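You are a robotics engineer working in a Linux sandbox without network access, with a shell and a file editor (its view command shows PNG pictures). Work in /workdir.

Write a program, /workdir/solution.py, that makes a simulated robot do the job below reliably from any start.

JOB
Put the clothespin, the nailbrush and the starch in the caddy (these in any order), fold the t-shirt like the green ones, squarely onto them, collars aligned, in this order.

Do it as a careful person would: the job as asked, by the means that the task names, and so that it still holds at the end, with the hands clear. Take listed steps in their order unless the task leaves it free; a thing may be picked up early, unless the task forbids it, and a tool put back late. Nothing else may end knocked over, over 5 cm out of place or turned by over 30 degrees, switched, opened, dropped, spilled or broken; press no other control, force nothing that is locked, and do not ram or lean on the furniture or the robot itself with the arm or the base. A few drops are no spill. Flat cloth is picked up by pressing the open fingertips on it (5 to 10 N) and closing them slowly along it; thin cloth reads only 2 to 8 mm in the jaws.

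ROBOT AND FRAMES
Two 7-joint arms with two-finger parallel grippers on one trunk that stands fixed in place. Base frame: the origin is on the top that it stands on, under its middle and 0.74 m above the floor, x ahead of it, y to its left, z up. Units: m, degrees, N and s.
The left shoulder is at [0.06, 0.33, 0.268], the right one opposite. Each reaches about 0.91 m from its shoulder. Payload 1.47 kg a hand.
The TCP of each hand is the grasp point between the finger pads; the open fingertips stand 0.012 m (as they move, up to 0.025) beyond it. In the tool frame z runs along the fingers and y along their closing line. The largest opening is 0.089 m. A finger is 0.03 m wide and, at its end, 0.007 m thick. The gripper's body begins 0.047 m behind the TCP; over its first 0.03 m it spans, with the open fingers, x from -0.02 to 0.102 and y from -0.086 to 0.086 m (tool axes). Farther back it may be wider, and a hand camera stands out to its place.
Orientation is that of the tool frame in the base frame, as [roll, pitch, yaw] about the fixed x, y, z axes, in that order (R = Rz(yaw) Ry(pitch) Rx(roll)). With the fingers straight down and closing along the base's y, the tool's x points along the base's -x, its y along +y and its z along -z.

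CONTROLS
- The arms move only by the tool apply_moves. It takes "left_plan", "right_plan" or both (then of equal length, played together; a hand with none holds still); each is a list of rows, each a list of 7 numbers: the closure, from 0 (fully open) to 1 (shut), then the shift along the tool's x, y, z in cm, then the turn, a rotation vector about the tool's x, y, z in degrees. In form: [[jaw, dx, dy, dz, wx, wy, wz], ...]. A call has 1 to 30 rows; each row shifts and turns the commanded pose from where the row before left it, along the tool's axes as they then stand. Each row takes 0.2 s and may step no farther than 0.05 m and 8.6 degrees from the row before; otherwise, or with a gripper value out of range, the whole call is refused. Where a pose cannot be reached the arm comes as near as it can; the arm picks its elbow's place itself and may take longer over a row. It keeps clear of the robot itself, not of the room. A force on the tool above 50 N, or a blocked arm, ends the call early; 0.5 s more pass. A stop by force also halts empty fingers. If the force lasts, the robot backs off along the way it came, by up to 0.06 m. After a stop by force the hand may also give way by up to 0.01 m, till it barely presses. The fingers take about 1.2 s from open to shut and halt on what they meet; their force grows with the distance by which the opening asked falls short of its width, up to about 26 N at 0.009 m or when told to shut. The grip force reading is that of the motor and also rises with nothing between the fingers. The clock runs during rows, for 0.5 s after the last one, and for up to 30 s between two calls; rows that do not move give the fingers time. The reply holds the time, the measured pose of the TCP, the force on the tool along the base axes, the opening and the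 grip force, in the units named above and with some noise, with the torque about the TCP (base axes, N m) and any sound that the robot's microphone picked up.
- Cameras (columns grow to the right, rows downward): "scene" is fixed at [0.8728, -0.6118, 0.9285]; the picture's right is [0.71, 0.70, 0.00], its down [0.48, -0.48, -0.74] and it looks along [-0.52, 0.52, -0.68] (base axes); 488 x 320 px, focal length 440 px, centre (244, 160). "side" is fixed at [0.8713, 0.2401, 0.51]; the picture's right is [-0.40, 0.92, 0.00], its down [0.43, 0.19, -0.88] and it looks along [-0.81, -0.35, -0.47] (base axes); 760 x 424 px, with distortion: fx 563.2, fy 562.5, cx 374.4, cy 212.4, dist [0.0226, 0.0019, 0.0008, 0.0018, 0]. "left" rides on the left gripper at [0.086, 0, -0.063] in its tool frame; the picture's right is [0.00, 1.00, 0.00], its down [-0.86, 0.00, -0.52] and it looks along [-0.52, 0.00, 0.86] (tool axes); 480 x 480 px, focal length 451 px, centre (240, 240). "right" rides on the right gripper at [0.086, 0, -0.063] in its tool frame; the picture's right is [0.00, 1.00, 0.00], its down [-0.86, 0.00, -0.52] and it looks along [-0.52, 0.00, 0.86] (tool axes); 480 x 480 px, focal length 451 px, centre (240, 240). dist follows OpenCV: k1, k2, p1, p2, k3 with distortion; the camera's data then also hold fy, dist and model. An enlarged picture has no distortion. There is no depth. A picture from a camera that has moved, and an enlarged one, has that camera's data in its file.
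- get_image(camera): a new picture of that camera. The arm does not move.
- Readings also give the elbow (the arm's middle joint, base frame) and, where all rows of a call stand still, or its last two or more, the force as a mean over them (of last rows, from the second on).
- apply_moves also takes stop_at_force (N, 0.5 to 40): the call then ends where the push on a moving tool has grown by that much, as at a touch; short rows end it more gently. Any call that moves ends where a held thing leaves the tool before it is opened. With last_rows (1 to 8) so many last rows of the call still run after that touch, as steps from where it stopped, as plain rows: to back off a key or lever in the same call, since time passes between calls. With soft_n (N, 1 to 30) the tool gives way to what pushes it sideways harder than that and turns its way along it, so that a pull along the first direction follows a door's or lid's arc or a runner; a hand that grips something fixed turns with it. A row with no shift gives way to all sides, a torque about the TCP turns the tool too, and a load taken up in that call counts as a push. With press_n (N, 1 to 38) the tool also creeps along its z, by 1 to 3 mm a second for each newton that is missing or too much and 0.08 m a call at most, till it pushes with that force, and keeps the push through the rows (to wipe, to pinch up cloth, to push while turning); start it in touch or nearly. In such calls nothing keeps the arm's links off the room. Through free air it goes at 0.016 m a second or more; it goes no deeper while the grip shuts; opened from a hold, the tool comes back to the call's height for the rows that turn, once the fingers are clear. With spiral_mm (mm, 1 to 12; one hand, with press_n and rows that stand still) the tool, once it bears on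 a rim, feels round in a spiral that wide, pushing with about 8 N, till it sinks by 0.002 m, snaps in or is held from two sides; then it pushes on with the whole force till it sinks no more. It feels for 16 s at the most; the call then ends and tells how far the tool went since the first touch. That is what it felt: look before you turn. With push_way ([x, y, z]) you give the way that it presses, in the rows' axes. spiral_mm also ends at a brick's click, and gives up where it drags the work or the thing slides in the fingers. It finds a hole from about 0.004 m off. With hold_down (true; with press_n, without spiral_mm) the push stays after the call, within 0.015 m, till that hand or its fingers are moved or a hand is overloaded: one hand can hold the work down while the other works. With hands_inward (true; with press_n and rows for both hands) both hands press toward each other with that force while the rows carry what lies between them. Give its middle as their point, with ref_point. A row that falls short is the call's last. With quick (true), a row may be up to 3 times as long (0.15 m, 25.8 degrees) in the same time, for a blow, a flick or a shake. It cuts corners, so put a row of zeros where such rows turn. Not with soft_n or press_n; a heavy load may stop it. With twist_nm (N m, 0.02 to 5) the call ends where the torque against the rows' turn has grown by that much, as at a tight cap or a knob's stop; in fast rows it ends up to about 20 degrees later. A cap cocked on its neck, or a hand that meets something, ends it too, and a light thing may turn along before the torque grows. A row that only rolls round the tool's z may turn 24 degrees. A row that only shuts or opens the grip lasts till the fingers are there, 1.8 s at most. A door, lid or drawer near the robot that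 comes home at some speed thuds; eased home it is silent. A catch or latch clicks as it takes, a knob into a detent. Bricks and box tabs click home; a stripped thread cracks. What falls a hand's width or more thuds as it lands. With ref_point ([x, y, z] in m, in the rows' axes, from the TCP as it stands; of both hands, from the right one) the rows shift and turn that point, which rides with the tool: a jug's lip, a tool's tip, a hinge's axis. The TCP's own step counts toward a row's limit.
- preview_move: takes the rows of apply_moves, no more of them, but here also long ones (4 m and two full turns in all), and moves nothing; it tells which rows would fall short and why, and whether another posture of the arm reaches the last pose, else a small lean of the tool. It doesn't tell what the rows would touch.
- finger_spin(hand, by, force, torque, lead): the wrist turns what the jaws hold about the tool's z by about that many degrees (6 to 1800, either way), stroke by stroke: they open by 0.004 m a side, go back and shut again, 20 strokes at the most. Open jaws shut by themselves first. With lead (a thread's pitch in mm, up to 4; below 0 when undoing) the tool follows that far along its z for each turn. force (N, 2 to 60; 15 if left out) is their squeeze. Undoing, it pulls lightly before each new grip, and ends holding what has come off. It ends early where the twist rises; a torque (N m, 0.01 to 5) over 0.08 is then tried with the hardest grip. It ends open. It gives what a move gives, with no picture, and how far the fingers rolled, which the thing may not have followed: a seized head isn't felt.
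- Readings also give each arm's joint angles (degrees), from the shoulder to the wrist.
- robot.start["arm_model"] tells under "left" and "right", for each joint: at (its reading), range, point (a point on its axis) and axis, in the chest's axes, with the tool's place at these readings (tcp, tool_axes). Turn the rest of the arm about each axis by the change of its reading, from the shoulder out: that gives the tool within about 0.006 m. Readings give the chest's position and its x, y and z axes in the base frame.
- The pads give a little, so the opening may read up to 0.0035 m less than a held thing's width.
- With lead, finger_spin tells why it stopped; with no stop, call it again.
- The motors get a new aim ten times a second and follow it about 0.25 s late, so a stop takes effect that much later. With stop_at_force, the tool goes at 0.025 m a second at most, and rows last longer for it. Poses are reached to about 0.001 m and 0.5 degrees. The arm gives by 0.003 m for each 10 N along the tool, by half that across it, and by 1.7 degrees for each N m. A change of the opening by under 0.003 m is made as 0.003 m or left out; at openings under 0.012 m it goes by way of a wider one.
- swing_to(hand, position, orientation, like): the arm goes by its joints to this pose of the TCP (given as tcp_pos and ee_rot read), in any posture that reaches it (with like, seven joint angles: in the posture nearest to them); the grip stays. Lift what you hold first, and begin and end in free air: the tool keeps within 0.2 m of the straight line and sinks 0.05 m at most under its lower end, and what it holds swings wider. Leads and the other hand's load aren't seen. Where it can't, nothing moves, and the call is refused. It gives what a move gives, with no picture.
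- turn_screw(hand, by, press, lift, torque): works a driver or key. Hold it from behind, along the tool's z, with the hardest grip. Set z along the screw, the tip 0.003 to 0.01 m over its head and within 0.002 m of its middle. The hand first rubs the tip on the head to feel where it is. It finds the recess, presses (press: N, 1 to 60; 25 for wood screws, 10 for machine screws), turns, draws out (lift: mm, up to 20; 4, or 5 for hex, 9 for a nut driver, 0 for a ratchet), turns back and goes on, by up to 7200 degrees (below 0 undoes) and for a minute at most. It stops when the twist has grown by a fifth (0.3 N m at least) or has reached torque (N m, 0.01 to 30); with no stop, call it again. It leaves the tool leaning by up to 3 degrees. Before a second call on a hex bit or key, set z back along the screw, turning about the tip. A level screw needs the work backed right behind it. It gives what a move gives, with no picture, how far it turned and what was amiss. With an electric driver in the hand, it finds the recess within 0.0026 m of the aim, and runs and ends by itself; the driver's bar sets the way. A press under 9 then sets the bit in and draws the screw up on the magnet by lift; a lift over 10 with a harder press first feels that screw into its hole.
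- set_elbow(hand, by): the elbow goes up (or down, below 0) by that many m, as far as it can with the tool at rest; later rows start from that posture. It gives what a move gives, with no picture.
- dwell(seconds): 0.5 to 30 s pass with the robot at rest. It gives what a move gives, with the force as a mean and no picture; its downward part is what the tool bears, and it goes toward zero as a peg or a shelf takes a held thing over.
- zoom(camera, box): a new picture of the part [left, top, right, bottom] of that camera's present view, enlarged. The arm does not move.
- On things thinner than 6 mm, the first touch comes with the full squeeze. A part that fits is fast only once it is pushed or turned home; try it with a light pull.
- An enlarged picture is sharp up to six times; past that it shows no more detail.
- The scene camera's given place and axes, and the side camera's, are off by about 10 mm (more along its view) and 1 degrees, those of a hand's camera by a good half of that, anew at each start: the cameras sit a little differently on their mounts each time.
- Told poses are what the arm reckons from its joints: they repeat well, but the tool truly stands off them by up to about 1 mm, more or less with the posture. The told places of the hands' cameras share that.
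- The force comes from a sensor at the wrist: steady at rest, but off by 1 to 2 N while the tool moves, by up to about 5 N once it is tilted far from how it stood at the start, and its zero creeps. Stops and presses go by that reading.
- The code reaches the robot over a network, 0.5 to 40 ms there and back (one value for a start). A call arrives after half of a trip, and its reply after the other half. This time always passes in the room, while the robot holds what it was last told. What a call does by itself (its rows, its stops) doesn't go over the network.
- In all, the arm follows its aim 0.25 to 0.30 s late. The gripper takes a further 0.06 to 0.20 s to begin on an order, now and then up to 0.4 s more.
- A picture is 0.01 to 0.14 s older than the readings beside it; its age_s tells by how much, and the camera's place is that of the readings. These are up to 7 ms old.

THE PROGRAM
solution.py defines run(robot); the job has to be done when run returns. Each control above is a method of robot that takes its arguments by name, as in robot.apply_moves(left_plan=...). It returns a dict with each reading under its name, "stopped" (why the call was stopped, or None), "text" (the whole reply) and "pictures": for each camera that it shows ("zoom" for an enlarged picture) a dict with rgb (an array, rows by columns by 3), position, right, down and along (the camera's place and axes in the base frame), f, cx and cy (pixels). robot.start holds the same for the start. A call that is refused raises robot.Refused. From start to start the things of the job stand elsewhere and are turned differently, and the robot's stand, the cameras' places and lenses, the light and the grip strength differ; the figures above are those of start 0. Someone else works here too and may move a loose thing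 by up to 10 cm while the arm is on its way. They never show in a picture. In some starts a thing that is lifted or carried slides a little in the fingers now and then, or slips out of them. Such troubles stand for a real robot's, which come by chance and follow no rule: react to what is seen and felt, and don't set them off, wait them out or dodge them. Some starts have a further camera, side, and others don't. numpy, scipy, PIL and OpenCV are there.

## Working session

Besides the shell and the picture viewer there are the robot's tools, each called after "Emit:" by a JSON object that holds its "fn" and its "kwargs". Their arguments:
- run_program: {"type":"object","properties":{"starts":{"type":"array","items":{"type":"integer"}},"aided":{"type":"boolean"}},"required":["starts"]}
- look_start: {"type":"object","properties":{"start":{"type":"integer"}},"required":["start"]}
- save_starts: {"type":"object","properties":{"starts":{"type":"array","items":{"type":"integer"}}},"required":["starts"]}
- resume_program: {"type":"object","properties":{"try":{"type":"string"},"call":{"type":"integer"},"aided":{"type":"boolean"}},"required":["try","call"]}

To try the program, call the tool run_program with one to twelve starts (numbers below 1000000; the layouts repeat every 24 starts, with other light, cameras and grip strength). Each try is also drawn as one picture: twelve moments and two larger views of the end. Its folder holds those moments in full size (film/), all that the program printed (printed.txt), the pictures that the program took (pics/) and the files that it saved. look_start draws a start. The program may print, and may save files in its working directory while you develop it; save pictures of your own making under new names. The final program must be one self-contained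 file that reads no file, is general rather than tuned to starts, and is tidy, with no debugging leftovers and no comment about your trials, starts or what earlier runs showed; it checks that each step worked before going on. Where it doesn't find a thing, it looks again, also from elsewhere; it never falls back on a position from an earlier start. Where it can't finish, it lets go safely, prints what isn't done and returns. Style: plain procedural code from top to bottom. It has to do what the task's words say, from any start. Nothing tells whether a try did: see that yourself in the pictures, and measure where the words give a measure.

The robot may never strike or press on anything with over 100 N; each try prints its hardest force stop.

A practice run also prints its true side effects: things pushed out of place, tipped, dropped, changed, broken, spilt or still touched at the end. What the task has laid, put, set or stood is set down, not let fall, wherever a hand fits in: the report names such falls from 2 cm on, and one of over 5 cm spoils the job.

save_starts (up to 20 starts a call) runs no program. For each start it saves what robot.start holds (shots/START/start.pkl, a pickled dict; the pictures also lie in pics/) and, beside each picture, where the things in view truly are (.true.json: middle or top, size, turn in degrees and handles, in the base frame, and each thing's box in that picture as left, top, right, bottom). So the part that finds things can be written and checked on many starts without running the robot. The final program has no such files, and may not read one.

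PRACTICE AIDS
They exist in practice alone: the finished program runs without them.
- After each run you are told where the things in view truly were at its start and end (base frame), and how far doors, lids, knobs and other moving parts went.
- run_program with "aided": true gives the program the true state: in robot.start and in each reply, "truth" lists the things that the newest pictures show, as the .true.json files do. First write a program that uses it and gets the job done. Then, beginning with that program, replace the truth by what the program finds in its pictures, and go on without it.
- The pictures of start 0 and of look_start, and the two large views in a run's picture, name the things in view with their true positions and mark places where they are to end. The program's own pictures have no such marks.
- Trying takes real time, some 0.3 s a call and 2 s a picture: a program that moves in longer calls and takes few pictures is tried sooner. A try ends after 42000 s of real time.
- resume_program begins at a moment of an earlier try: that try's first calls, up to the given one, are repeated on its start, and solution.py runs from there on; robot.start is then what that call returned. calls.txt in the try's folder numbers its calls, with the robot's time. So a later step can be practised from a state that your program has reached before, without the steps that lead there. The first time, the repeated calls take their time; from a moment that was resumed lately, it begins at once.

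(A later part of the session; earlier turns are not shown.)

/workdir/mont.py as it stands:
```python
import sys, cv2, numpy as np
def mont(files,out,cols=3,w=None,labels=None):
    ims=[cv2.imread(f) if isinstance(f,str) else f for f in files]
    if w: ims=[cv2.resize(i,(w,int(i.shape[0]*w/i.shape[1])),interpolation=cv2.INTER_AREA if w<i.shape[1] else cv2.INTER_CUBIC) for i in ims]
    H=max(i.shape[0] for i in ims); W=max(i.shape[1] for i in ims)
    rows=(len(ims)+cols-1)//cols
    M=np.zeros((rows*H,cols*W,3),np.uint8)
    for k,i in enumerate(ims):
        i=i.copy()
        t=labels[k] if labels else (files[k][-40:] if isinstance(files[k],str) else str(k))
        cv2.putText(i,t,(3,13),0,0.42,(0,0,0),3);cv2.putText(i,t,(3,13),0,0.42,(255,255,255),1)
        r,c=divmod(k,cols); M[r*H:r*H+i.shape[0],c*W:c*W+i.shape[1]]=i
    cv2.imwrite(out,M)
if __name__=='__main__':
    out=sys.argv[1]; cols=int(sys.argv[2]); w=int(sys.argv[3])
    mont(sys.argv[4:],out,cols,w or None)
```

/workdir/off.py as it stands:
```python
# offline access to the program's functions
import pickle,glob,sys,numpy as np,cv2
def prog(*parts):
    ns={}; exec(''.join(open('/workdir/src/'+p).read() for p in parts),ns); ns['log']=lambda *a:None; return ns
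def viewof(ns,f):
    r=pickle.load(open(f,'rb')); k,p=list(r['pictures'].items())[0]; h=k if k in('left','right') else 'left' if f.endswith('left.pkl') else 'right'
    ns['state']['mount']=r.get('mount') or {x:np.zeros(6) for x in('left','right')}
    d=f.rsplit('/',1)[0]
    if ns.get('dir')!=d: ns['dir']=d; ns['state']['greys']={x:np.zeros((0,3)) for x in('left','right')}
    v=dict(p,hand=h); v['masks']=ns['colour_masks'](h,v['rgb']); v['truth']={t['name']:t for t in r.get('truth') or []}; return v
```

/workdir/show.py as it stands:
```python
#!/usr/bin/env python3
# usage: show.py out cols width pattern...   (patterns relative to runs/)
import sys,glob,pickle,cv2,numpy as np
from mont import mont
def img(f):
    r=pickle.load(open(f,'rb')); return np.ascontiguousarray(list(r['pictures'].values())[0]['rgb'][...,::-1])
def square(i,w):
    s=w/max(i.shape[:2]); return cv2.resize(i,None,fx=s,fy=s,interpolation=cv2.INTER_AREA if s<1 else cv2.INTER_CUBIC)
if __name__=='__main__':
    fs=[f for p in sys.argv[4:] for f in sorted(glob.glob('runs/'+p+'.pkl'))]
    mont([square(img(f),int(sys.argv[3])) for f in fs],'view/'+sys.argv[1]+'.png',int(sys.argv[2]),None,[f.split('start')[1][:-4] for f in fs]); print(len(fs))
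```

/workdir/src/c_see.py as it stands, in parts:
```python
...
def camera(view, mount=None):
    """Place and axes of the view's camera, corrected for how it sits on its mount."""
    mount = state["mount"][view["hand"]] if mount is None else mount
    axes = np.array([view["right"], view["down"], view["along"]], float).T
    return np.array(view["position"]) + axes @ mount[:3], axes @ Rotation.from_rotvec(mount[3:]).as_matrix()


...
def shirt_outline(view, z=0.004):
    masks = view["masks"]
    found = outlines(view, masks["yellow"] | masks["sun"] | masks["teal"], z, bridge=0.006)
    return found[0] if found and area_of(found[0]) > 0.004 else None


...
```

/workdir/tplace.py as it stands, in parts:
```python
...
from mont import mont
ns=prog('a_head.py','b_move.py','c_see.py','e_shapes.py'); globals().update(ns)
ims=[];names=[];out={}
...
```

```bash
cd /workdir; ls -d runs/009*; for d in runs/009*; do echo "== $d"; grep -v "^  \[" $d/log.txt | grep -vE "^(mount|pick|inside|joints|raised|pile|slid|room|failed|[0-9]+ \{)" | sed 's/{.name.*//' | grep -v "^truth" | cut -c1-230; grep -E "short|blocked|above 50" $d/log.txt | cut -c1-400; done
```

```text
runs/009_start308
runs/009_start314
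runs/009_start348
runs/009_start360
runs/009_start399
runs/009_start425
runs/009_start441
runs/009_start478
runs/009_start491
runs/009_start508
runs/009_start549
runs/009_start575
== runs/009_start308
tail [0.477 0.063] [[0.437, -0.016, 0.045], [0.342, -0.025, 0.002], [0.447, 0.053, 0.001], [0.428, -0.129, 0.188]]
span 0.385
flat [ 0.198 -0.011 -9.636] work [0.146 0.001 0.02 ] gap 0.0321 body 0.7755102040816326 collar 0.0
flat [0.154 0.012 0.807] work [0.146 0.001 0.02 ] gap 0.0067 body 1.0 collar 1.0
print False
side 1 {'right': [0.05, 0.144], 'left': [0.333, 0.171]}
refit [0.148 0.019 1.486] 0.0053 s -0.008 0.42 [(-160, 99), (-159, 100), (-161, 100), (-162, 99), (-164, 98), (-183, 97), (-201, 93), (-204, 93), (-208, 93), (-159, 94)]
side -1 {'left': [0.05, -0.143], 'right': [0.343, -0.191]}
refit [0.14  0.015 1.189] 0.0028 s -0.011 0.429 [(-94, 93), (-94, 96), (-97, 97), (-96, 96), (-94, 96), (-95, 95), (-96, 94), (-99, 95), (-99, 97), (-101, 99)]
corner [0.004 0.087]
corner [ 0.007 -0.092]
NOTDONE a move ended early (out of reach)
corner [0.005 0.086]
corner [ 0.007 -0.089]
NOTDONE a move ended early (out of reach)
bundle [-0.003 -0.1  ] [0.422 0.099]
result [ 0.001 -0.102] [0.229 0.204] fill 0.64 fit [ 0.067 -0.057] 72.8 0.0166 
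  [side2] rows 6 t 184.5 real 6 l [0.35, 0.043, 0.462] [107, 0, -30] F[-0.2, -0.4, 0.3] o0.0884 g0.1 e0.25  left hand out of reach, approached as far as the arm can: row 5 (row 5: joint 6, 7 at its end (1 is at the shoulder); short by 0.009 m and 2.0 degrees)
  [cross] rows 3 t 193.5 real 45 l [0.155, 0.09, 0.043] [226, 0, 0] F[0.2, 0.1, 0.4] o0.0337 g0.0 e0.14 r [0.16, -0.064, 0.007] [136, 0, 0] F[0.8, 0.2, 0.3] o0.034 g0.5 e0.09  left hand out of reach, approached as far as the arm can: row 3 (row 3: the arm would meet the other arm; short by 0.034 m and 0.0 degrees)
  [cross] rows 10 t 200.6 real 10 l [0.341, 0.065, 0.463] [116, 0, -25] F[-0.2, -0.1, 0.2] o0.0884 g0.1 e0.21  left hand out of reach, approached as far as the arm can: row 9 (row 9: joint 6, 7 at its end (1 is at the shoulder); short by 0.043 m and 13.0 degrees)
  [cross] rows 8 t 208.6 real 12 r [0.166, -0.066, 0.12] [138, 0, 0] F[0.7, -0.2, -0.5] o0.0343 g0.0 e0.09  right hand out of reach, approached as far as the arm can: row 8 (row 8: the arm would meet the other arm; short by 0.007 m and 2.0 degrees)
  [cross] rows 3 t 209.7 real 5 l [0.155, 0.088, 0.058] [226, 0, 0] F[-0.4, 0.3, -0.3] o0.0337 g0.0 e0.12 r [0.165, -0.064, 0.059] [137, 0, 0] F[0.6, 0.0, -0.3] o0.0343 g0.1 e0.10  left hand out of reach, approached as far as the arm can: row 2 (row 2: the arm would meet the other arm; short by 0.014 m and 0.0 degrees) right hand out of reach, approached as far as the arm can: row 2 (row 2: the ar
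  [cross] rows 4 t 211.5 real 7 l [0.155, 0.088, 0.089] [226, 0, 0] F[0.1, 0.1, 0.1] o0.0517 g0.0 e0.10 r [0.164, -0.064, 0.077] [137, 0, 0] F[0.6, 0.0, -0.4] o0.0524 g0.1 e0.10  right hand out of reach, approached as far as the arm can: row 2 (row 2: the arm would meet the other arm; short by 0.011 m and 0.0 degrees)
  [cross] rows 10 t 216.3 real 11 l [0.344, 0.063, 0.46] [114, 0, -26] F[-0.3, 0.0, -0.1] o0.0884 g0.0 e0.22  left hand out of reach, approached as far as the arm can: row 9 (row 9: joint 6, 7 at its end (1 is at the shoulder); short by 0.039 m and 11.0 degrees)
  [cross] rows 2 t 220.5 real 4 l [0.345, 0.063, 0.46] [114, 1, -26] F[0.0, 0.2, -0.3] o0.0884 g0.1 e0.22  left hand out of reach, approached as far as the arm can: row 1 (row 1: joint 6, 7 at its end (1 is at the shoulder); short by 0.044 m and 12.0 degrees)
  [move] rows 4 t 241.8 real 67 l [0.482, 0.559, 0.079] [246, -28, 12] F[-0.8, 0.5, -0.9] o0.0258 g0.1 e0.34  left hand out of reach, approached as far as the arm can: row 2 (row 2: joint 5, 6 at its end (1 is at the shoulder); short by 0.009 m and 0.0 degrees)
  [back] rows 8 t 247.2 real 17 l [0.393, 0.481, 0.258] [150, 4, 7] F[0.3, 0.4, 0.3] o0.0887 g0.0 e0.13  left hand out of reach, approached as far as the arm can: row 7 (row 7: joint 6, 7 at its end (1 is at the shoulder); short by 0.023 m and 15.0 degrees)
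== runs/009_start314
tail [0.314 0.077] [[0.384, -0.127, 0.002], [0.297, 0.068, 0.002], [0.333, -0.008, 0.001], [0.314, -0.127, 0.181]]
span 0.385
flat [ 0.151 -0.034  1.175] work [0.096 0.003 0.286] gap 0.0326 body 0.6632653061224489 collar 0.0
tail [0.387 0.07 ] [[0.416, -0.19, 0.005], [0.371, 0.042, 0.002], [0.37, -0.072, 0.001], [0.33, -0.136, 0.172]]
span 0.355
flat [ 0.15  -0.043  2.507] work [0.096 0.003 0.286] gap 0.0357 body 0.6887755102040817 collar 0.0
tail [0.323 0.076] [[0.417, -0.095, 0.017], [0.343, 0.043, 0.002], [0.454, -0.018, 0.001], [0.324, -0.111, 0.196]]
span 0.355
flat [ 0.143 -0.045 -2.603] work [0.096 0.003 0.286] gap 0.0353 body 0.6377551020408163 collar 0.0
== runs/009_start348
tail [0.348 0.097] [[0.393, -0.145, 0.002], [0.354, 0.093, 0.002], [0.311, 0.016, 0.001], [0.309, -0.115, 0.184]]
NOTDONE a pinch missed the cloth
flat [  0.066   0.208 -55.36 ] work [0.098 0.    0.152] gap 0.037 body 0.18877551020408162 collar 0.24489795918367346
tail [0.369 0.085] [[0.352, -0.155, 0.011], [0.372, 0.082, 0.002], [0.314, -0.004, 0.001], [0.356, -0.084, 0.254]]
span 0.4750000000000001
flat [ 1.5900e-01 -9.0000e-03 -1.9052e+01] work [0.098 0.    0.152] gap 0.0406 body 0.5306122448979592 collar 0.0
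tail [0.277 0.065] [[0.417, -0.098, 0.026], [0.293, 0.059, 0.002], [0.357, -0.103, 0.001], [0.342, -0.13, 0.214]]
span 0.41500000000000004
flat [  0.143  -0.035 -13.579] work [0.098 0.    0.152] gap 0.0376 body 0.5714285714285714 collar 0.0
== runs/009_start360
tail [0.396 0.168] [[0.354, 0.077, 0.041], [0.287, 0.056, 0.001], [0.37, 0.153, 0.001], [0.382, -0.026, 0.191]]
span 0.385
flat [0.135 0.022 3.439] work [ 0.079  0.025 13.181] gap 0.0324 body 0.7346938775510204 collar 0.0
flat [ 0.062  0.023 14.12 ] work [ 0.079  0.025 13.181] gap 0.0087 body 1.0 collar 1.0
print False
side 1 {'right': [0.05, 0.145], 'left': [0.315, 0.186]}
refit [ 0.061  0.032 14.715] 0.0055 s -0.013 0.431 [(-154, 89), (-154, 92), (-157, 93), (-159, 94), (-160, 94), (-199, 95), (-200, 95), (-199, 93), (-191, 97), (-157, 95)]
side -1 {'left': [0.05, -0.137], 'right': [0.255, -0.184]}
refit [ 0.055  0.024 15.372] 0.0038 s -0.008 0.436 [(-94, 84), (-93, 88), (-92, 89), (-91, 91), (-89, 92), (-89, 94), (-90, 94), (-93, 93), (-95, 97), (-96, 97)]
corner [-0.003  0.08 ]
corner [-0.005 -0.093]
bundle [ 0.201 -0.099] [0.428 0.093]
result [-0.019 -0.096] [0.224 0.107] fill 0.829 fit [-0.004  0.015] -4.5 0.0079 
== runs/009_start399
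tail [0.361 0.11 ] [[0.44, -0.15, 0.001], [0.369, 0.107, 0.004], [0.364, 0.007, 0.001], [0.347, -0.102, 0.203]]
span 0.41500000000000004
flat [ 0.213 -0.028 -1.561] work [0.145 0.002 0.037] gap 0.034 body 0.6530612244897959 collar 0.0
tail [0.358 0.088] [[0.358, -0.031, 0.03], [0.375, -0.019, 0.002], [0.371, 0.073, 0.001], [0.386, -0.111, 0.208]]
span 0.44500000000000006
flat [ 2.0200e-01 -3.0000e-03 -1.5544e+01] work [0.145 0.002 0.037] gap 0.0325 body 0.6428571428571429 collar 0.0
flat [0.145 0.01  2.416] work [0.145 0.002 0.037] gap 0.0028 body 1.0 collar 1.0
print False
side 1 {'right': [0.05, 0.144], 'left': [0.304, 0.226]}
refit [0.13  0.006 3.469] 0.0065 s -0.017 0.429 [(-144, 93), (-143, 95), (-145, 95), (-149, 94), (-151, 94), (-199, 92), (-220, 91), (-236, 92), (-220, 92), (-159, 92)]
side -1 {'left': [0.05, -0.127], 'right': [0.318, -0.219]}
refit [0.124 0.005 4.527] 0.006 s -0.015 0.431 [(-94, 81), (-93, 83), (-93, 83), (-91, 84), (-92, 84), (-91, 84), (-92, 84), (-93, 85), (-93, 86), (-93, 85)]
corner [-0.014  0.076]
corner [-0.011 -0.093]
bundle [ 0.221 -0.1  ] [0.423 0.091]
offset 0.1
result [-0.058  0.   ] [0.162 0.175] fill 0.69 fit [-0.027  0.073] 8.6 0.0162 
result [-0.037 -0.093] [0.214 0.145] fill 0.617 fit [-0.024 -0.01 ] 4.9 0.0202 
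  [ends1] rows 8 t 134.7 real 8 r [0.223, -0.165, 0.129] [163, 0, -1] F[0.4, 0.0, 0.1] o0.034 g0.0 e-0.16 stopped in row 8 (right hand): the arm was blocked (upper arm on something outside); the commanded pose is now the measured one
== runs/009_start425
tail [0.409 0.092] [[0.39, 0.016, 0.037], [0.303, -0.006, 0.002], [0.424, 0.052, 0.001], [0.383, -0.102, 0.186]]
== runs/009_start441
tail [0.394 0.015] [[0.379, -0.043, 0.046], [0.277, -0.007, 0.002], [0.366, 0.011, 0.001], [0.382, -0.147, 0.189]]
span 0.385
flat [ 0.038 -0.061  9.011] work [ 0.102 -0.018 -0.999] gap 0.0304 body 0.6989795918367347 collar 1.0
flat [ 0.112 -0.016 -0.842] work [ 0.102 -0.018 -0.999] gap 0.0075 body 1.0 collar 1.0
print False
side 1 {'right': [0.05, 0.143], 'left': [0.323, 0.222]}
refit [ 0.092 -0.017 -0.639] 0.0063 s -0.009 0.432 [(-151, 92), (-151, 95), (-151, 95), (-151, 93), (-151, 92), (-154, 90), (-209, 90), (-228, 92), (-229, 93), (-171, 97)]
side -1 {'left': [0.05, -0.136], 'right': [0.338, -0.213]}
refit [ 0.087 -0.03   1.836] 0.0025 s -0.006 0.433 [(-95, 95), (-95, 97), (-95, 97), (-95, 96), (-95, 93), (-94, 92), (-93, 92), (-94, 94), (-95, 96), (-95, 100)]
corner [-0.004  0.09 ]
corner [-0.003 -0.094]
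NOTDONE a move ended early (out of reach)
corner [-0.003  0.086]
corner [-0.004 -0.089]
NOTDONE a move ended early (out of reach)
bundle [-0.014 -0.096] [0.424 0.103]
Traceback (most recent call last):
  File "solution.py", line 1095, in run
    if off is None: put_on_pile(outline, frame)
                    ~~~~~~~~~~~^^^^^^^^^^^^^^^^
  File "solution.py", line 972, in put_on_pile
    pinch({LEFT: pinch_pose(LEFT, point, 0.014, yaw, V["jaws"])}, force=8)
    ~~~~~^^^^^^^^^^^^^^^^^^^^^^^^^^^^^^^^^^^^^^^^^^^^^^^^^^^^^^^^^^^^^^^^^
  File "solution.py", line 798, in pinch
    raise NotDone("a pinch missed the cloth")
<run_path>.NotDone: a pinch missed the cloth

  [side1] rows 8 t 191.5 real 7 r [0.394, -0.375, 0.206] [230, 0, 4] F[0.0, 0.1, -0.2] o0.0887 g0.0 e0.19  right hand out of reach, approached as far as the arm can: row 7 (row 7: joint 6, 7 at its end (1 is at the shoulder); short by 0.015 m and 2.0 degrees)
  [side2] rows 4 t 209.3 real 62 l [0.141, -0.06, 0.042] [180, 0, -25] F[-0.1, -0.5, 0.8] o0.0265 g0.0 e0.10 r [0.429, -0.003, 0.022] [180, 0, -25] F[0.1, -1.4, 0.1] o0.0258 g0.0 e0.25  right hand out of reach, approached as far as the arm can: row 2 (row 2: joint 6 at its end (1 is at the shoulder); short by 0.022 m and 0.0 degrees)
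  [side2] rows 6 t 212.4 real 34 r [0.403, -0.387, 0.19] [231, 0, -3] F[-0.1, -0.1, 0.3] o0.0887 g0.1 e0.20  right hand out of reach, approached as far as the arm can: row 6 (row 6: joint 6, 7 at its end (1 is at the shoulder); short by 0.072 m and 9.0 degrees)
  [cross] rows 14 t 231.4 real 41 l [0.096, 0.048, 0.007] [227, 0, 0] F[-0.1, -1.1, 0.2] o0.0037 g28.2 e0.09 r [0.102, -0.11, 0.013] [136, -1, 0] F[-0.1, 0.9, -0.1] o0.0041 g4.9 e0.12  left hand out of reach, approached as far as the arm can: row 1 (row 1: the arm would meet the other arm; short by 0.024 m and 3.0 degrees) right hand out of reach, approached as far as the arm can: row 1 (row 1: th
  [cross] rows 4 t 233.2 real 43 l [0.095, 0.048, 0.106] [227, 0, 0] F[0.2, -0.4, 0.1] o0.0255 g0.1 e0.12 r [0.103, -0.109, 0.122] [136, -1, 0] F[0.0, 0.1, -0.2] o0.0258 g0.0 e0.15  left hand out of reach, approached as far as the arm can: row 4 (row 4: the arm would meet the other arm; short by 0.011 m and 0.0 degrees)
  [cross] rows 8 t 235.4 real 7 r [0.38, -0.406, 0.208] [227, 0, 0] F[-0.1, -0.1, 0.0] o0.0887 g0.1 e0.17  right hand out of reach, approached as far as the arm can: row 8 (row 8: joint 6, 7 at its end (1 is at the shoulder); short by 0.046 m and 13.0 degrees)
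  [cross] rows 14 t 256.4 real 171 l [0.137, 0.045, 0.079] [235, -5, 0] F[0.5, -0.5, -0.2] o0.0051 g4.4 e0.17 r [0.136, -0.105, 0.077] [129, -6, -3] F[-0.1, 0.2, 0.0] o0.0037 g27.8 e0.33  right hand out of reach, approached as far as the arm can: row 3 (row 3: the arm would meet the other arm; short by 0.006 m and 1.0 degrees)
  [cross] rows 8 t 259.5 real 3 r [0.161, -0.112, 0.189] [134, -6, -3] F[0.2, 0.0, -0.1] o0.0415 g0.0 e0.34  right hand out of reach, approached as far as the arm can: row 1 (row 1: the arm would meet the other arm; short by 0.035 m and 8.0 degrees)
  [cross] rows 8 t 269.9 real 6 r [0.381, -0.404, 0.215] [226, -1, 0] F[-0.1, 0.5, 0.0] o0.0887 g0.0 e0.17  right hand out of reach, approached as far as the arm can: row 7 (row 7: joint 6, 7 at its end (1 is at the shoulder); short by 0.005 m and 1.0 degrees)
  [move] rows 1 t 274.4 real 2 r [0.381, -0.404, 0.215] [226, -1, -1] F[0.0, 0.0, 0.2] o0.0887 g0.0 e0.17  right hand out of reach, approached as far as the arm can: row 1 (row 1: joint 6, 7 at its end (1 is at the shoulder); short by 0.051 m and 14.0 degrees)
== runs/009_start478
tail [0.325 0.083] [[0.406, -0.135, 0.002], [0.306, 0.076, 0.002], [0.332, -0.01, 0.001], [0.316, -0.13, 0.185]]
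span 0.385
flat [ 0.151 -0.046  2.057] work [0.098 0.001 0.125] gap 0.0341 body 0.6836734693877551 collar 0.0
NOTDONE a move ended early (stopped in row 3 (right hand): the force on the tool passed its limit at 50 N (the readings are from after the stop); the commanded pose is now the measured one)
flat [ 0.151 -0.044  1.902] work [0.098 0.001 0.125] gap 0.0338 body 0.6785714285714286 collar 0.0
tail [0.388 0.111] [[0.275, -0.025, 0.002], [0.39, 0.103, 0.003], [0.42, 0.069, 0.001], [0.344, -0.111, 0.241]]
span 0.41500000000000004
flat [ 0.131  0.01  -5.65 ] work [0.098 0.001 0.125] gap 0.0428 body 0.3673469387755102 collar 0.0
flat [ 0.094  0.026 -4.37 ] work [0.098 0.001 0.125] gap 0.0387 body 0.6581632653061225 collar 0.0
== runs/009_start491
tail [0.415 0.083] [[0.397, -0.021, 0.051], [0.296, -0.01, 0.002], [0.406, 0.083, 0.009], [0.373, -0.127, 0.185]]
span 0.44500000000000006
flat [  0.179  -0.019 -10.255] work [0.095 0.001 0.133] gap 0.0343 body 0.6428571428571429 collar 0.0
flat [0.096 0.005 0.699] work [0.095 0.001 0.133] gap 0.0068 body 1.0 collar 1.0
print False
side 1 {'right': [0.05, 0.143], 'left': [0.337, 0.182]}
refit [0.09  0.01  1.746] 0.005 s -0.006 0.422 [(-159, 93), (-152, 94), (-152, 94), (-156, 94), (-158, 94), (-178, 93), (-197, 93), (-205, 93), (-207, 93), (-155, 87)]
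side -1 {'left': [0.05, -0.138], 'right': [0.339, -0.19]}
refit [ 8.200e-02 -1.000e-03  1.965e+00] 0.0024 s -0.004 0.426 [(-92, 90), (-93, 92), (-94, 93), (-94, 94), (-94, 94), (-94, 95), (-94, 95), (-95, 96), (-96, 96), (-98, 92)]
corner [0.003 0.082]
corner [ 0.007 -0.09 ]
bundle [ 0.216 -0.105] [0.422 0.1  ]
result [-0.012 -0.127] [0.234 0.097] fill 0.667 fit [0.013 0.003] -0.4 0.0128 
== runs/009_start508
tail [0.318 0.099] [[0.331, -0.157, 0.002], [0.44, 0.024, 0.002], [0.294, 0.083, 0.001], [0.318, -0.119, 0.177]]
span 0.41500000000000004
flat [ 0.161 -0.026 -4.   ] work [0.097 0.001 0.165] gap 0.0295 body 0.7142857142857143 collar 0.0
flat [0.104 0.01  2.077] work [0.097 0.001 0.165] gap 0.0152 body 0.9744897959183674 collar 0.9897959183673469
print False
side 1 {'right': [0.05, 0.138], 'left': [0.303, 0.154]}
refit [0.079 0.019 0.365] 0.0063 s -0.004 0.433 [(-157, 88), (-153, 91), (-155, 93), (-157, 94), (-157, 93), (-157, 91), (-189, 87), (-192, 97), (-185, 99), (-153, 90)]
side -1 {'left': [0.05, -0.138], 'right': [0.303, -0.176]}
refit [0.073 0.009 1.066] 0.004 s -0.003 0.434 [(-89, 85), (-92, 88), (-93, 92), (-93, 93), (-93, 93), (-93, 91), (-93, 88), (-93, 100), (-97, 103), (-96, 95)]
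corner [-0.002  0.072]
corner [-0.002 -0.086]
NOTDONE a move ended early (out of reach)
corner [0.039 0.098]
corner [-0.005 -0.018]
NOTDONE a move ended early (out of reach)
bundle [-0.006 -0.099] [0.431 0.12 ]
result [-0.052 -0.031] [0.202 0.198] fill 0.711 fit [-0.043  0.092] -7.9 0.0117 
  [side2] rows 6 t 204.2 real 11 l [0.31, 0.048, 0.483] [102, 0, -31] F[0.4, 0.6, 0.3] o0.0888 g0.0 e0.23  left hand out of reach, approached as far as the arm can: row 6 (row 6: joint 6, 7 at its end (1 is at the shoulder); short by 0.065 m and 12.0 degrees)
  [cross] rows 10 t 211.2 real 11 r [0.149, -0.072, 0.133] [150, 0, 0] F[0.3, 0.5, 0.5] o0.0337 g0.2 e0.09  right hand out of reach, approached as far as the arm can: row 9 (row 9: the arm would meet the other arm; short by 0.018 m and 4.0 degrees)
  [cross] rows 14 t 219.1 real 127 l [0.181, 0.072, 0.137] [240, -9, 0] F[0.0, -0.5, 0.6] o0.003 g28.1 e0.35 r [0.189, -0.063, 0.137] [122, -9, 0] F[0.3, 1.5, 0.6] o0.0033 g27.6 e0.15  left hand out of reach, approached as far as the arm can: row 5 (row 5: the arm would meet the other arm; short by 0.004 m and 0.0 degrees)
  [cross] rows 4 t 221.1 real 44 l [0.186, 0.072, 0.207] [240, -9, 0] F[-0.1, 0.3, 0.5] o0.0259 g0.0 e0.33 r [0.193, -0.063, 0.167] [122, -9, 0] F[0.1, 0.8, 0.6] o0.0259 g0.0 e0.15  right hand out of reach, approached as far as the arm can: row 3 (row 3: the arm would meet the other arm; short by 0.04 m and 0.0 degrees)
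  [cross] rows 10 t 225.7 real 7 l [0.31, 0.062, 0.481] [117, -1, -26] F[0.5, 0.7, 0.7] o0.0888 g0.0 e0.19  left hand out of reach, approached as far as the arm can: row 9 (row 9: joint 6, 7 at its end (1 is at the shoulder); short by 0.027 m and 12.0 degrees)
  [cross] rows 10 t 232.7 real 7 r [0.202, -0.041, 0.144] [163, 0, 0] F[0.1, 0.6, 0.5] o0.0451 g0.1 e0.09  right hand out of reach, approached as far as the arm can: row 8 (row 8: the arm would meet the other arm; short by 0.044 m and 6.0 degrees)
  [cross] rows 5 t 235.6 real 14 l [0.121, 0.095, 0.031] [226, 0, 0] F[-0.1, 0.6, 0.3] o0.034 g0.0 e0.31 r [0.116, -0.01, 0.048] [144, 0, 0] F[0.0, 0.5, 0.8] o0.0344 g0.0 e0.09  right hand out of reach, approached as far as the arm can: row 4 (row 4: the arm would meet the other arm; short by 0.018 m and 3.0 degrees)
  [cross] rows 10 t 242.3 real 10 l [0.306, 0.066, 0.48] [110, 0, -27] F[0.5, 0.3, 0.3] o0.0888 g0.0 e0.20  left hand out of reach, approached as far as the arm can: row 9 (row 9: joint 6, 7 at its end (1 is at the shoulder); short by 0.022 m and 7.0 degrees)
  [cross] rows 2 t 246.4 real 2 l [0.306, 0.066, 0.48] [110, 0, -27] F[0.3, 0.5, 0.5] o0.0888 g0.1 e0.20  left hand out of reach, approached as far as the arm can: row 1 (row 1: joint 6, 7 at its end (1 is at the shoulder); short by 0.033 m and 10.0 degrees)
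  [back] rows 12 t 271.3 real 14 l [0.325, 0.475, 0.285] [200, -9, 9] F[-0.3, 0.4, 0.5] o0.0884 g0.0 e0.11  left hand out of reach, approached as far as the arm can: row 8 (row 8: joint 7 at its end (1 is at the shoulder); short by 0.019 m and 16.0 degrees)
== runs/009_start549
tail [0.399 0.112] [[0.444, -0.146, 0.002], [0.403, 0.104, 0.002], [0.367, 0.017, 0.001], [0.354, -0.103, 0.199]]
span 0.41500000000000004
flat [ 0.206 -0.037  0.172] work [0.147 0.002 0.027] gap 0.0324 body 0.6530612244897959 collar 0.0
== runs/009_start575
tail [0.251 0.032] [[0.383, -0.028, 0.043], [0.277, -0.027, 0.002], [0.413, 0.003, 0.001], [0.379, -0.108, 0.19]]
span 0.32499999999999996
flat [ 1.340e-01 -3.000e-03  3.026e+00] work [0.098 0.    0.093] gap 0.0357 body 0.8061224489795918 collar 0.04081632653061224
tail [0.348 0.116] [[0.312, -0.116, 0.002], [0.406, 0.054, 0.002], [0.3, 0.069, 0.001], [0.376, -0.118, 0.203]]
span 0.41500000000000004
flat [0.131 0.005 0.367] work [0.098 0.    0.093] gap 0.0254 body 0.7040816326530612 collar 0.0
flat [ 0.103 -0.     0.368] work [0.098 0.    0.093] gap 0.0131 body 0.9795918367346939 collar 1.0
print False
side 1 {'right': [0.05, 0.141], 'left': [0.299, 0.188]}
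refit [0.075 0.01  0.233] 0.0082 s -0.005 0.442 [(-160, 92), (-157, 93), (-154, 95), (-151, 95), (-148, 95), (-142, 94), (-157, 93), (-165, 93), (-163, 93), (-132, 90)]
side -1 {'left': [0.05, -0.144], 'right': [0.304, -0.148]}
refit [ 0.074  0.005 -0.241] 0.0061 s -0.006 0.443 [(-92, 83), (-93, 86), (-93, 89), (-90, 90), (-87, 90), (-84, 91), (-92, 92), (-87, 93), (-89, 92), (-85, 93)]
corner [-0.004  0.079]
corner [-0.002 -0.091]
NOTDONE a move ended early (out of reach)
corner [0.09  0.085]
corner [ 0.089 -0.071]
NOTDONE a move ended early (out of reach)
bundle [ 0.088 -0.098] [0.435 0.093]
Traceback (most recent call last):
  File "solution.py", line 1095, in run
    if off is None: put_on_pile(outline, frame)
                    ~~~~~~~~~~~^^^^^^^^^^^^^^^^
  File "solution.py", line 975, in put_on_pile
    carry({LEFT: pose_at(LEFT, point + 0.025 * ahead, 0.08, yaw, 0)}, {LEFT: pose_at(LEFT, lifted, height, yaw, 0)},
    ~~~~~^^^^^^^^^^^^^^^^^^^^^^^^^^^^^^^^^^^^^^^^^^^^^^^^^^^^^^^^^^^^^^^^^^^^^^^^^^^^^^^^^^^^^^^^^^^^^^^^^^^^^^^^^^^
  File "solution.py", line 200, in carry
    raise NotDone(f"a move ended early ({state['readings']['stopped'] or 'out of reach'})")
<run_path>.NotDone: a move ended early (out of reach)

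  [side2] rows 6 t 232.4 real 7 l [0.308, 0.045, 0.483] [102, 0, -30] F[-0.6, 1.7, -0.8] o0.0884 g0.1 e0.23  left hand out of reach, approached as far as the arm can: row 6 (row 6: joint 6, 7 at its end (1 is at the shoulder); short by 0.066 m and 12.0 degrees)
  [cross] rows 10 t 241.2 real 12 r [0.128, -0.081, 0.128] [145, 0, 0] F[0.0, 0.2, -0.2] o0.034 g0.0 e0.10  right hand out of reach, approached as far as the arm can: row 10 (row 10: the arm would meet the other arm; short by 0.045 m and 10.0 degrees)
  [cross] rows 14 t 253.3 real 104 l [0.21, 0.072, 0.122] [241, -10, 0] F[-0.2, -0.7, 0.1] o0.0023 g4.8 e0.35 r [0.223, -0.074, 0.125] [118, -11, 0] F[-0.1, 0.4, -0.4] o0.0023 g27.6 e0.14  left hand out of reach, approached as far as the arm can: row 6 (row 6: the arm would meet the other arm; short by 0.015 m and 1.0 degrees)
  [cross] rows 4 t 256.0 real 40 l [0.215, 0.072, 0.201] [241, -10, 0] F[-0.1, -0.3, 0.0] o0.0257 g0.0 e0.34 r [0.229, -0.074, 0.203] [118, -11, 0] F[0.0, 0.0, -0.3] o0.0257 g0.0 e0.14  left hand out of reach, approached as far as the arm can: row 4 (row 4: the arm would meet the other arm; short by 0.031 m and 0.0 degrees) right hand out of reach, approached as far as the arm can: row 4 (row 4: t
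  [cross] rows 10 t 260.8 real 7 l [0.314, 0.061, 0.474] [119, -2, -25] F[-0.1, 1.3, -0.5] o0.0888 g0.0 e0.19  left hand out of reach, approached as far as the arm can: row 9 (row 9: joint 6, 7 at its end (1 is at the shoulder); short by 0.033 m and 14.0 degrees)
  [cross] rows 8 t 268.4 real 5 r [0.211, -0.074, 0.126] [144, 0, 0] F[0.2, 0.1, -0.1] o0.0343 g0.0 e0.07  right hand out of reach, approached as far as the arm can: row 8 (row 8: the arm would meet the other arm; short by 0.042 m and 10.0 degrees)
  [cross] rows 3 t 269.1 real 2 l [0.178, 0.077, 0.094] [225, 0, 0] F[-0.5, -0.6, 0.3] o0.0337 g0.0 e0.14 r [0.212, -0.074, 0.127] [144, 0, 0] F[0.2, 0.1, -0.2] o0.0343 g0.1 e0.07  left hand out of reach, approached as far as the arm can: row 1 (row 1: the arm would meet the other arm; short by 0.012 m and 0.0 degrees) right hand out of reach, approached as far as the arm can: row 1 (row 1: the ar
  [cross] rows 9 t 276.2 real 7 l [0.309, 0.061, 0.48] [114, 0, -26] F[-0.4, 0.9, -1.2] o0.0888 g0.2 e0.20  left hand out of reach, approached as far as the arm can: row 8 (row 8: joint 6, 7 at its end (1 is at the shoulder); short by 0.025 m and 9.0 degrees)
  [cross] rows 2 t 280.2 real 3 l [0.31, 0.061, 0.48] [113, 0, -26] F[-0.3, 0.9, -0.7] o0.0888 g0.0 e0.20  left hand out of reach, approached as far as the arm can: row 1 (row 1: joint 6, 7 at its end (1 is at the shoulder); short by 0.032 m and 11.0 degrees)
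  [move] rows 22 t 290.5 real 139 l [0.288, 0.182, 0.273] [91, -1, 1] F[-0.1, -1.2, -0.3] o0.0059 g28.1 e0.26  left hand out of reach, approached as far as the arm can: row 12 (row 12: joint 6, 7 at its end (1 is at the shoulder); short by 0.009 m and 0.0 degrees)
```

```bash
cd /workdir && ./show.py a 7 220 '009*/*_o[1-6]_left'
```

```text
27
```

View /workdir/view/a.png

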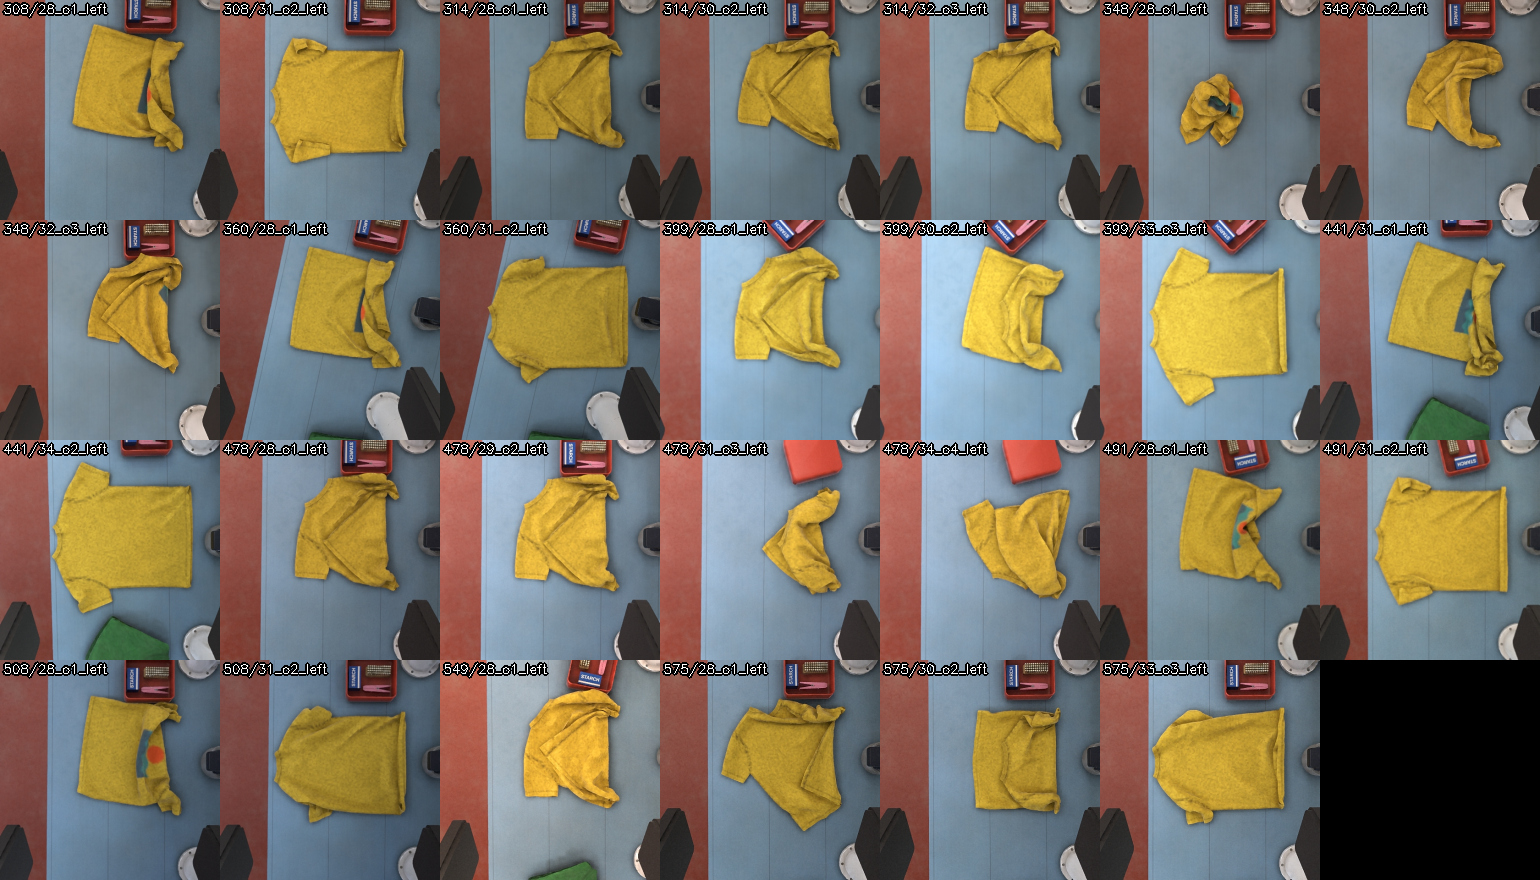

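```bash
cd /workdir && ls runs/009_start399/*.pkl | xargs -n1 basename | tail -22 | tr '\n' ' '; cat > crop.py <<'EOF'
#!/usr/bin/env python3
# crop.py cols scale(px/m) glob... : top-down rectified crops round the shirt (x down? no: x up)
import sys
from off import *
from mont import mont
ns=prog('a_head.py','b_move.py','c_see.py','e_shapes.py'); globals().update(ns)
ims=[];N=[]; S=float(sys.argv[2]); hx,hy=map(float,sys.argv[3].split(','))
for f in [f for p in sys.argv[4:] for f in sorted(glob.glob('runs/'+p+'.pkl'))]:
    for g in sorted(glob.glob(f.rsplit('/',1)[0]+'/0[1-4]_*'+f.split('_')[-1])): viewof(ns,g)
    v=viewof(ns,f); o=shirt_outline(v)
    if o is None: continue
    m=(o.min(0)+o.max(0))/2; X,Y=np.arange(hx,-hx,-1/S),np.arange(hy,-hy,-1/S)
    G=m+np.dstack(np.meshgrid(X,Y,indexing='ij')).reshape(-1,2); c,ax=camera(v); r=(np.c_[G,np.full(len(G),.006)]-c)@ax; px=np.float32(r[:,:2]/r[:,2:]*v['f']+239.5).reshape(len(X),len(Y),2)
    im=cv2.remap(v['rgb'],px,None,cv2.INTER_CUBIC)[...,::-1].copy(); ims.append(im); N.append(f.split('start')[1][:-4].replace('_left',''))
mont(ims,'view/a.png',int(sys.argv[1]),None,N); print(len(ims))
EOF
chmod +x crop.py; ./crop.py 6 520 .25,.25 '009*360/3[1-4]*_left' '009*399/3[3-6]*_left' '009*491/3[1-4]*_left' '009*308/3[1-3]*_left' '009*441/3[4-6]*_left' '009*508/3[1-3]*_left' '009*575/3[3-5]*_left'
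```

```text
26_o0_left.pkl 27_ends0_left.pkl 28_o1_left.pkl 29_ends1_left.pkl 30_o2_left.pkl 31_hem2_heldscene.pkl 32_hem2_heldside.pkl 33_o3_left.pkl 34_side1_left.pkl 35_side2_left.pkl 36_cross_left.pkl 37_cross_scene.pkl 38_cross_side.pkl 39_move_overscene.pkl 40_move_overside.pkl 41_end_left.pkl 42_end_scene.pkl 43_end_side.pkl 44_drag_left.pkl 45_drag_scene.pkl 46_drag_side.pkl 47_back_right.pkl 24
```

View /workdir/view/a.png

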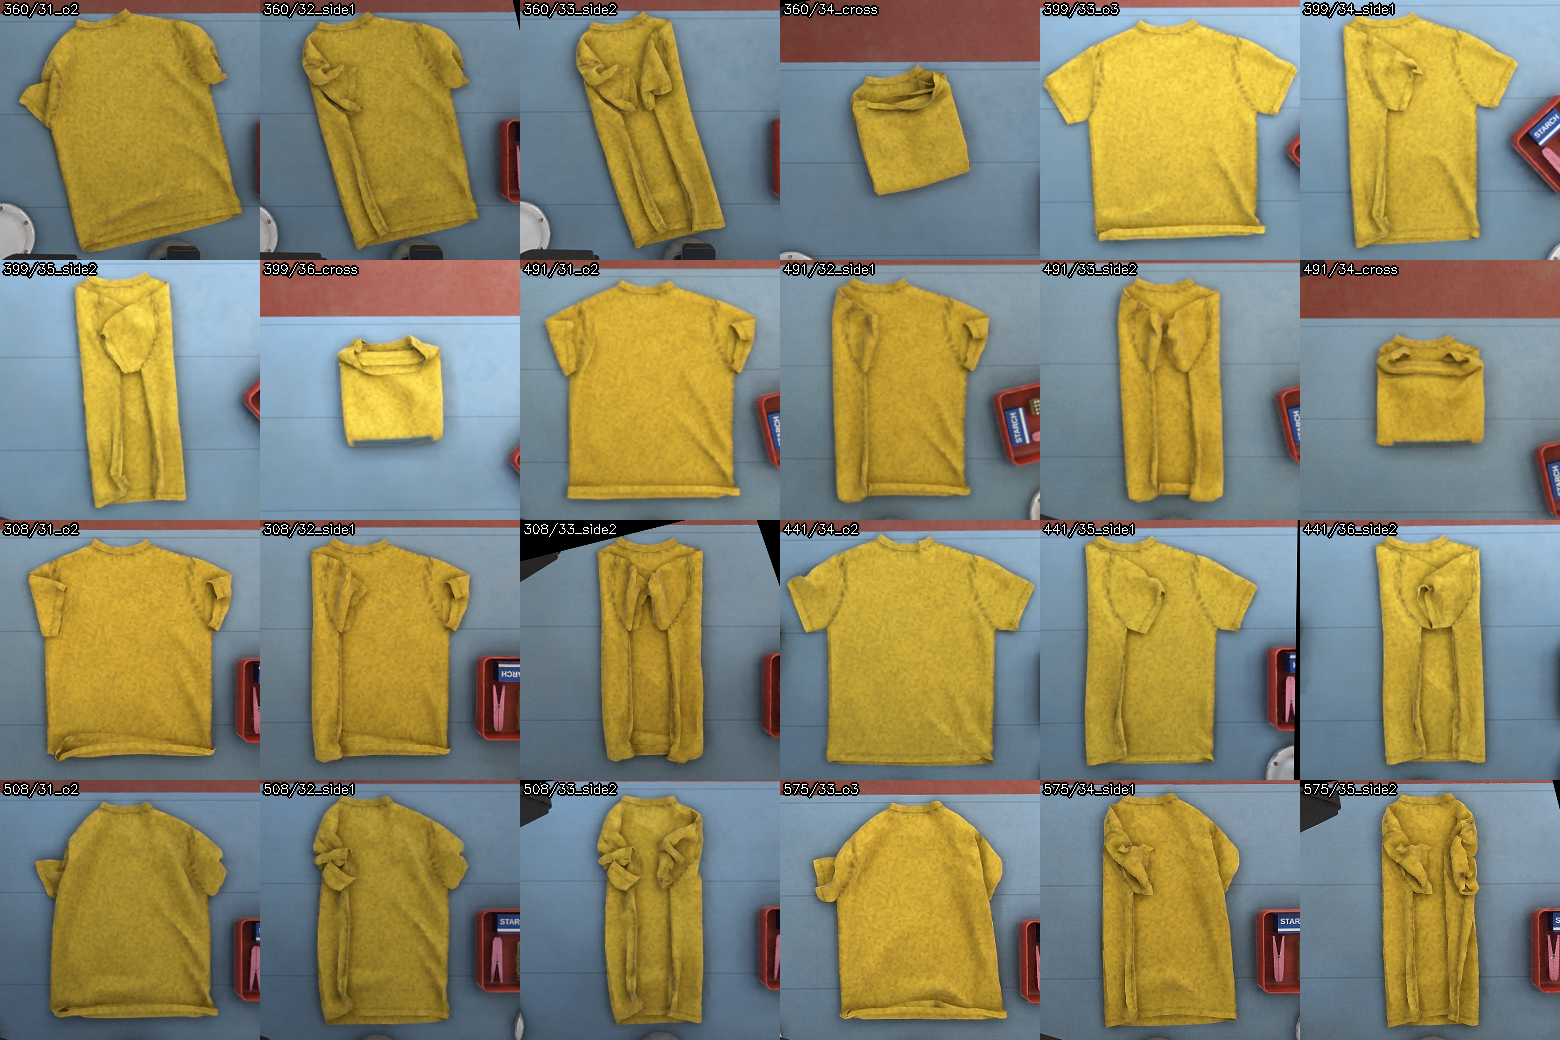

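```bash
cd /workdir && ./show.py a 5 300 '009*360/*_move_*' '009*360/*_end_*' '009*491/*_move_*' '009*491/*_end_*' '009*399/*_move_*' '009*399/*_end_*' '009*399/*_drag_*'; grep -E "\[(move|drag)\]" runs/009*{360,491,399}/log.txt | cut -c10-200
```

```text
17
start360/log.txt:  [move] rows 11 t 227.8 real 15 l [0.268, 0.08, 0.124] [285, 0, 0] F[-0.1, 0.0, -0.5] o0.06 g0.1 e-0.03 
start360/log.txt:  [move] rows 1 t 228.5 real 3 r [0.4, -0.449, 0.219] [240, 0, 0] F[0.2, 0.0, 0.2] o0.0888 g0.2 e-0.01 
start360/log.txt:  [move] rows 3 t 229.6 real 10 l [0.27, 0.079, 0.014] [285, 0, 0] F[0.3, 0.1, -0.3] o0.06 g0.1 e0.07 
start360/log.txt:  [move] rows 3 t 233.0 real 161 l [0.27, 0.078, 0.004] [285, 0, 0] F[-0.2, 0.2, 7.7] o0.0043 g28.0 e0.09 
start360/log.txt:  [move] rows 22 t 238.7 real 220 l [0.055, 0.507, 0.275] [275, 0, -21] F[0.2, -0.1, -1.0] o0.0043 g27.8 e-0.20 
start360/log.txt:  [move] rows 13 t 242.6 real 265 l [0.271, 0.527, 0.058] [275, -30, -3] F[0.4, 0.2, -0.3] o0.0043 g28.3 e0.13 
start360/log.txt:  [move] rows 4 t 244.6 real 101 l [0.285, 0.528, 0.168] [275, -30, -3] F[1.0, 0.2, -0.3] o0.0264 g0.0 e0.06 
start491/log.txt:  [move] rows 11 t 227.2 real 15 l [0.317, 0.006, 0.123] [272, 0, 0] F[-0.2, 0.2, 0.0] o0.04 g0.1 e0.09 
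start491/log.txt:  [move] rows 1 t 227.9 real 2 r [0.401, -0.451, 0.221] [240, 0, 0] F[0.0, -0.4, -0.7] o0.0887 g0.1 e-0.02 
start491/log.txt:  [move] rows 3 t 229.1 real 16 l [0.318, 0.005, 0.013] [272, 0, 0] F[-0.3, -0.1, -0.3] o0.04 g0.0 e0.10 
start491/log.txt:  [move] rows 3 t 231.1 real 79 l [0.32, 0.003, 0.005] [272, 0, 0] F[-0.8, 0.7, 7.6] o0.0043 g27.8 e0.10 
start491/log.txt:  [move] rows 24 t 236.6 real 163 l [0.227, 0.684, 0.276] [239, 0, 0] F[0.1, 0.1, -1.0] o0.0043 g28.3 e-0.12 
start491/log.txt:  [move] rows 13 t 239.8 real 133 l [0.41, 0.57, 0.057] [238, -26, 16] F[-0.6, 0.4, -0.6] o0.004 g27.5 e0.13 
start491/log.txt:  [move] rows 4 t 241.8 real 60 l [0.423, 0.561, 0.167] [238, -26, 16] F[-0.1, -0.2, -0.5] o0.0259 g0.1 e0.13 
start399/log.txt:  [move] rows 11 t 263.0 real 24 l [0.37, 0.096, 0.127] [274, 1, -8] F[-0.3, 0.8, 0.0] o0.0597 g0.0 e0.07 
start399/log.txt:  [move] rows 6 t 264.9 real 5 r [0.37, -0.055, 0.129] [275, -1, 12] F[-0.2, 0.1, 0.3] o0.0597 g0.1 e0.08 
start399/log.txt:  [move] rows 3 t 266.9 real 36 l [0.37, 0.096, 0.016] [274, 1, -8] F[-0.3, 0.6, 0.2] o0.0597 g0.1 e0.11 r [0.37, -0.056, 0.017] [274, -1, 12] F[0.0, 0.1, 0.8] o0.0597 g0.2 e
start399/log.txt:  [move] rows 3 t 269.9 real 118 l [0.373, 0.092, 0.008] [275, 1, -8] F[1.9, 0.3, 8.4] o0.0111 g23.9 e0.11 r [0.372, -0.052, 0.009] [274, 0, 13] F[0.3, -0.5, 8.0] o0.0092 g18
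start399/log.txt:  [move] rows 19 t 274.2 real 144 l [0.311, 0.488, 0.276] [276, 1, -7] F[0.0, -0.5, -0.4] o0.0105 g22.1 e-0.10 r [0.325, 0.339, 0.27] [277, 2, 20] F[-0.4, 1.2, 0.3] o0.0081 g
start399/log.txt:  [move] rows 12 t 277.3 real 191 l [0.525, 0.514, 0.058] [278, -20, -11] F[-1.2, -2.8, 3.3] o0.0105 g21.3 e0.20 r [0.542, 0.366, 0.056] [277, 6, 51] F[-1.0, 3.0, 0.4] o0.008
start399/log.txt:  [move] rows 4 t 280.3 real 152 l [0.535, 0.521, 0.167] [278, -20, -11] F[-0.5, 0.6, 0.3] o0.0284 g0.0 e0.21 r [0.54, 0.341, 0.167] [277, 7, 51] F[-0.7, -0.2, 0.7] o0.0259 g
start399/log.txt:  [move] rows 8 t 283.2 real 18 r [0.401, -0.449, 0.222] [240, 0, 0] F[-0.1, 0.2, 0.2] o0.0888 g0.1 e-0.02 
start399/log.txt:  [drag] rows 6 t 286.2 real 10 l [0.479, 0.511, 0.172] [187, -1, 0] F[-0.6, -0.2, 0.0] o0.0597 g0.1 e0.07 
start399/log.txt:  [drag] rows 1 t 286.9 real 2 r [0.401, -0.45, 0.22] [240, 0, 0] F[-0.2, 0.3, -0.1] o0.0888 g0.1 e-0.02 
start399/log.txt:  [drag] rows 3 t 288.8 real 52 l [0.481, 0.512, 0.063] [187, 0, 0] F[-0.3, 0.4, 0.1] o0.0597 g0.0 e0.07 
start399/log.txt:  [drag] rows 3 t 291.9 real 197 l [0.482, 0.512, 0.051] [187, 0, 0] F[-0.6, -0.4, 5.5] o0.0035 g23.9 e0.07 
start399/log.txt:  [drag] rows 7 t 293.8 real 106 l [0.407, 0.607, 0.052] [187, 0, 0] F[0.0, 0.0, -0.2] o0.0035 g23.9 e-0.02 
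start399/log.txt:  [drag] rows 4 t 296.3 real 62 l [0.408, 0.608, 0.161] [187, 0, 0] F[0.0, 0.1, -0.1] o0.0257 g0.1 e-0.02 
start399/log.txt:  [drag] rows 3 t 297.5 real 4 l [0.394, 0.531, 0.38] [168, 30, -6] F[0.2, 0.9, -0.5] o0.088 g0.1 e-0.09 
```

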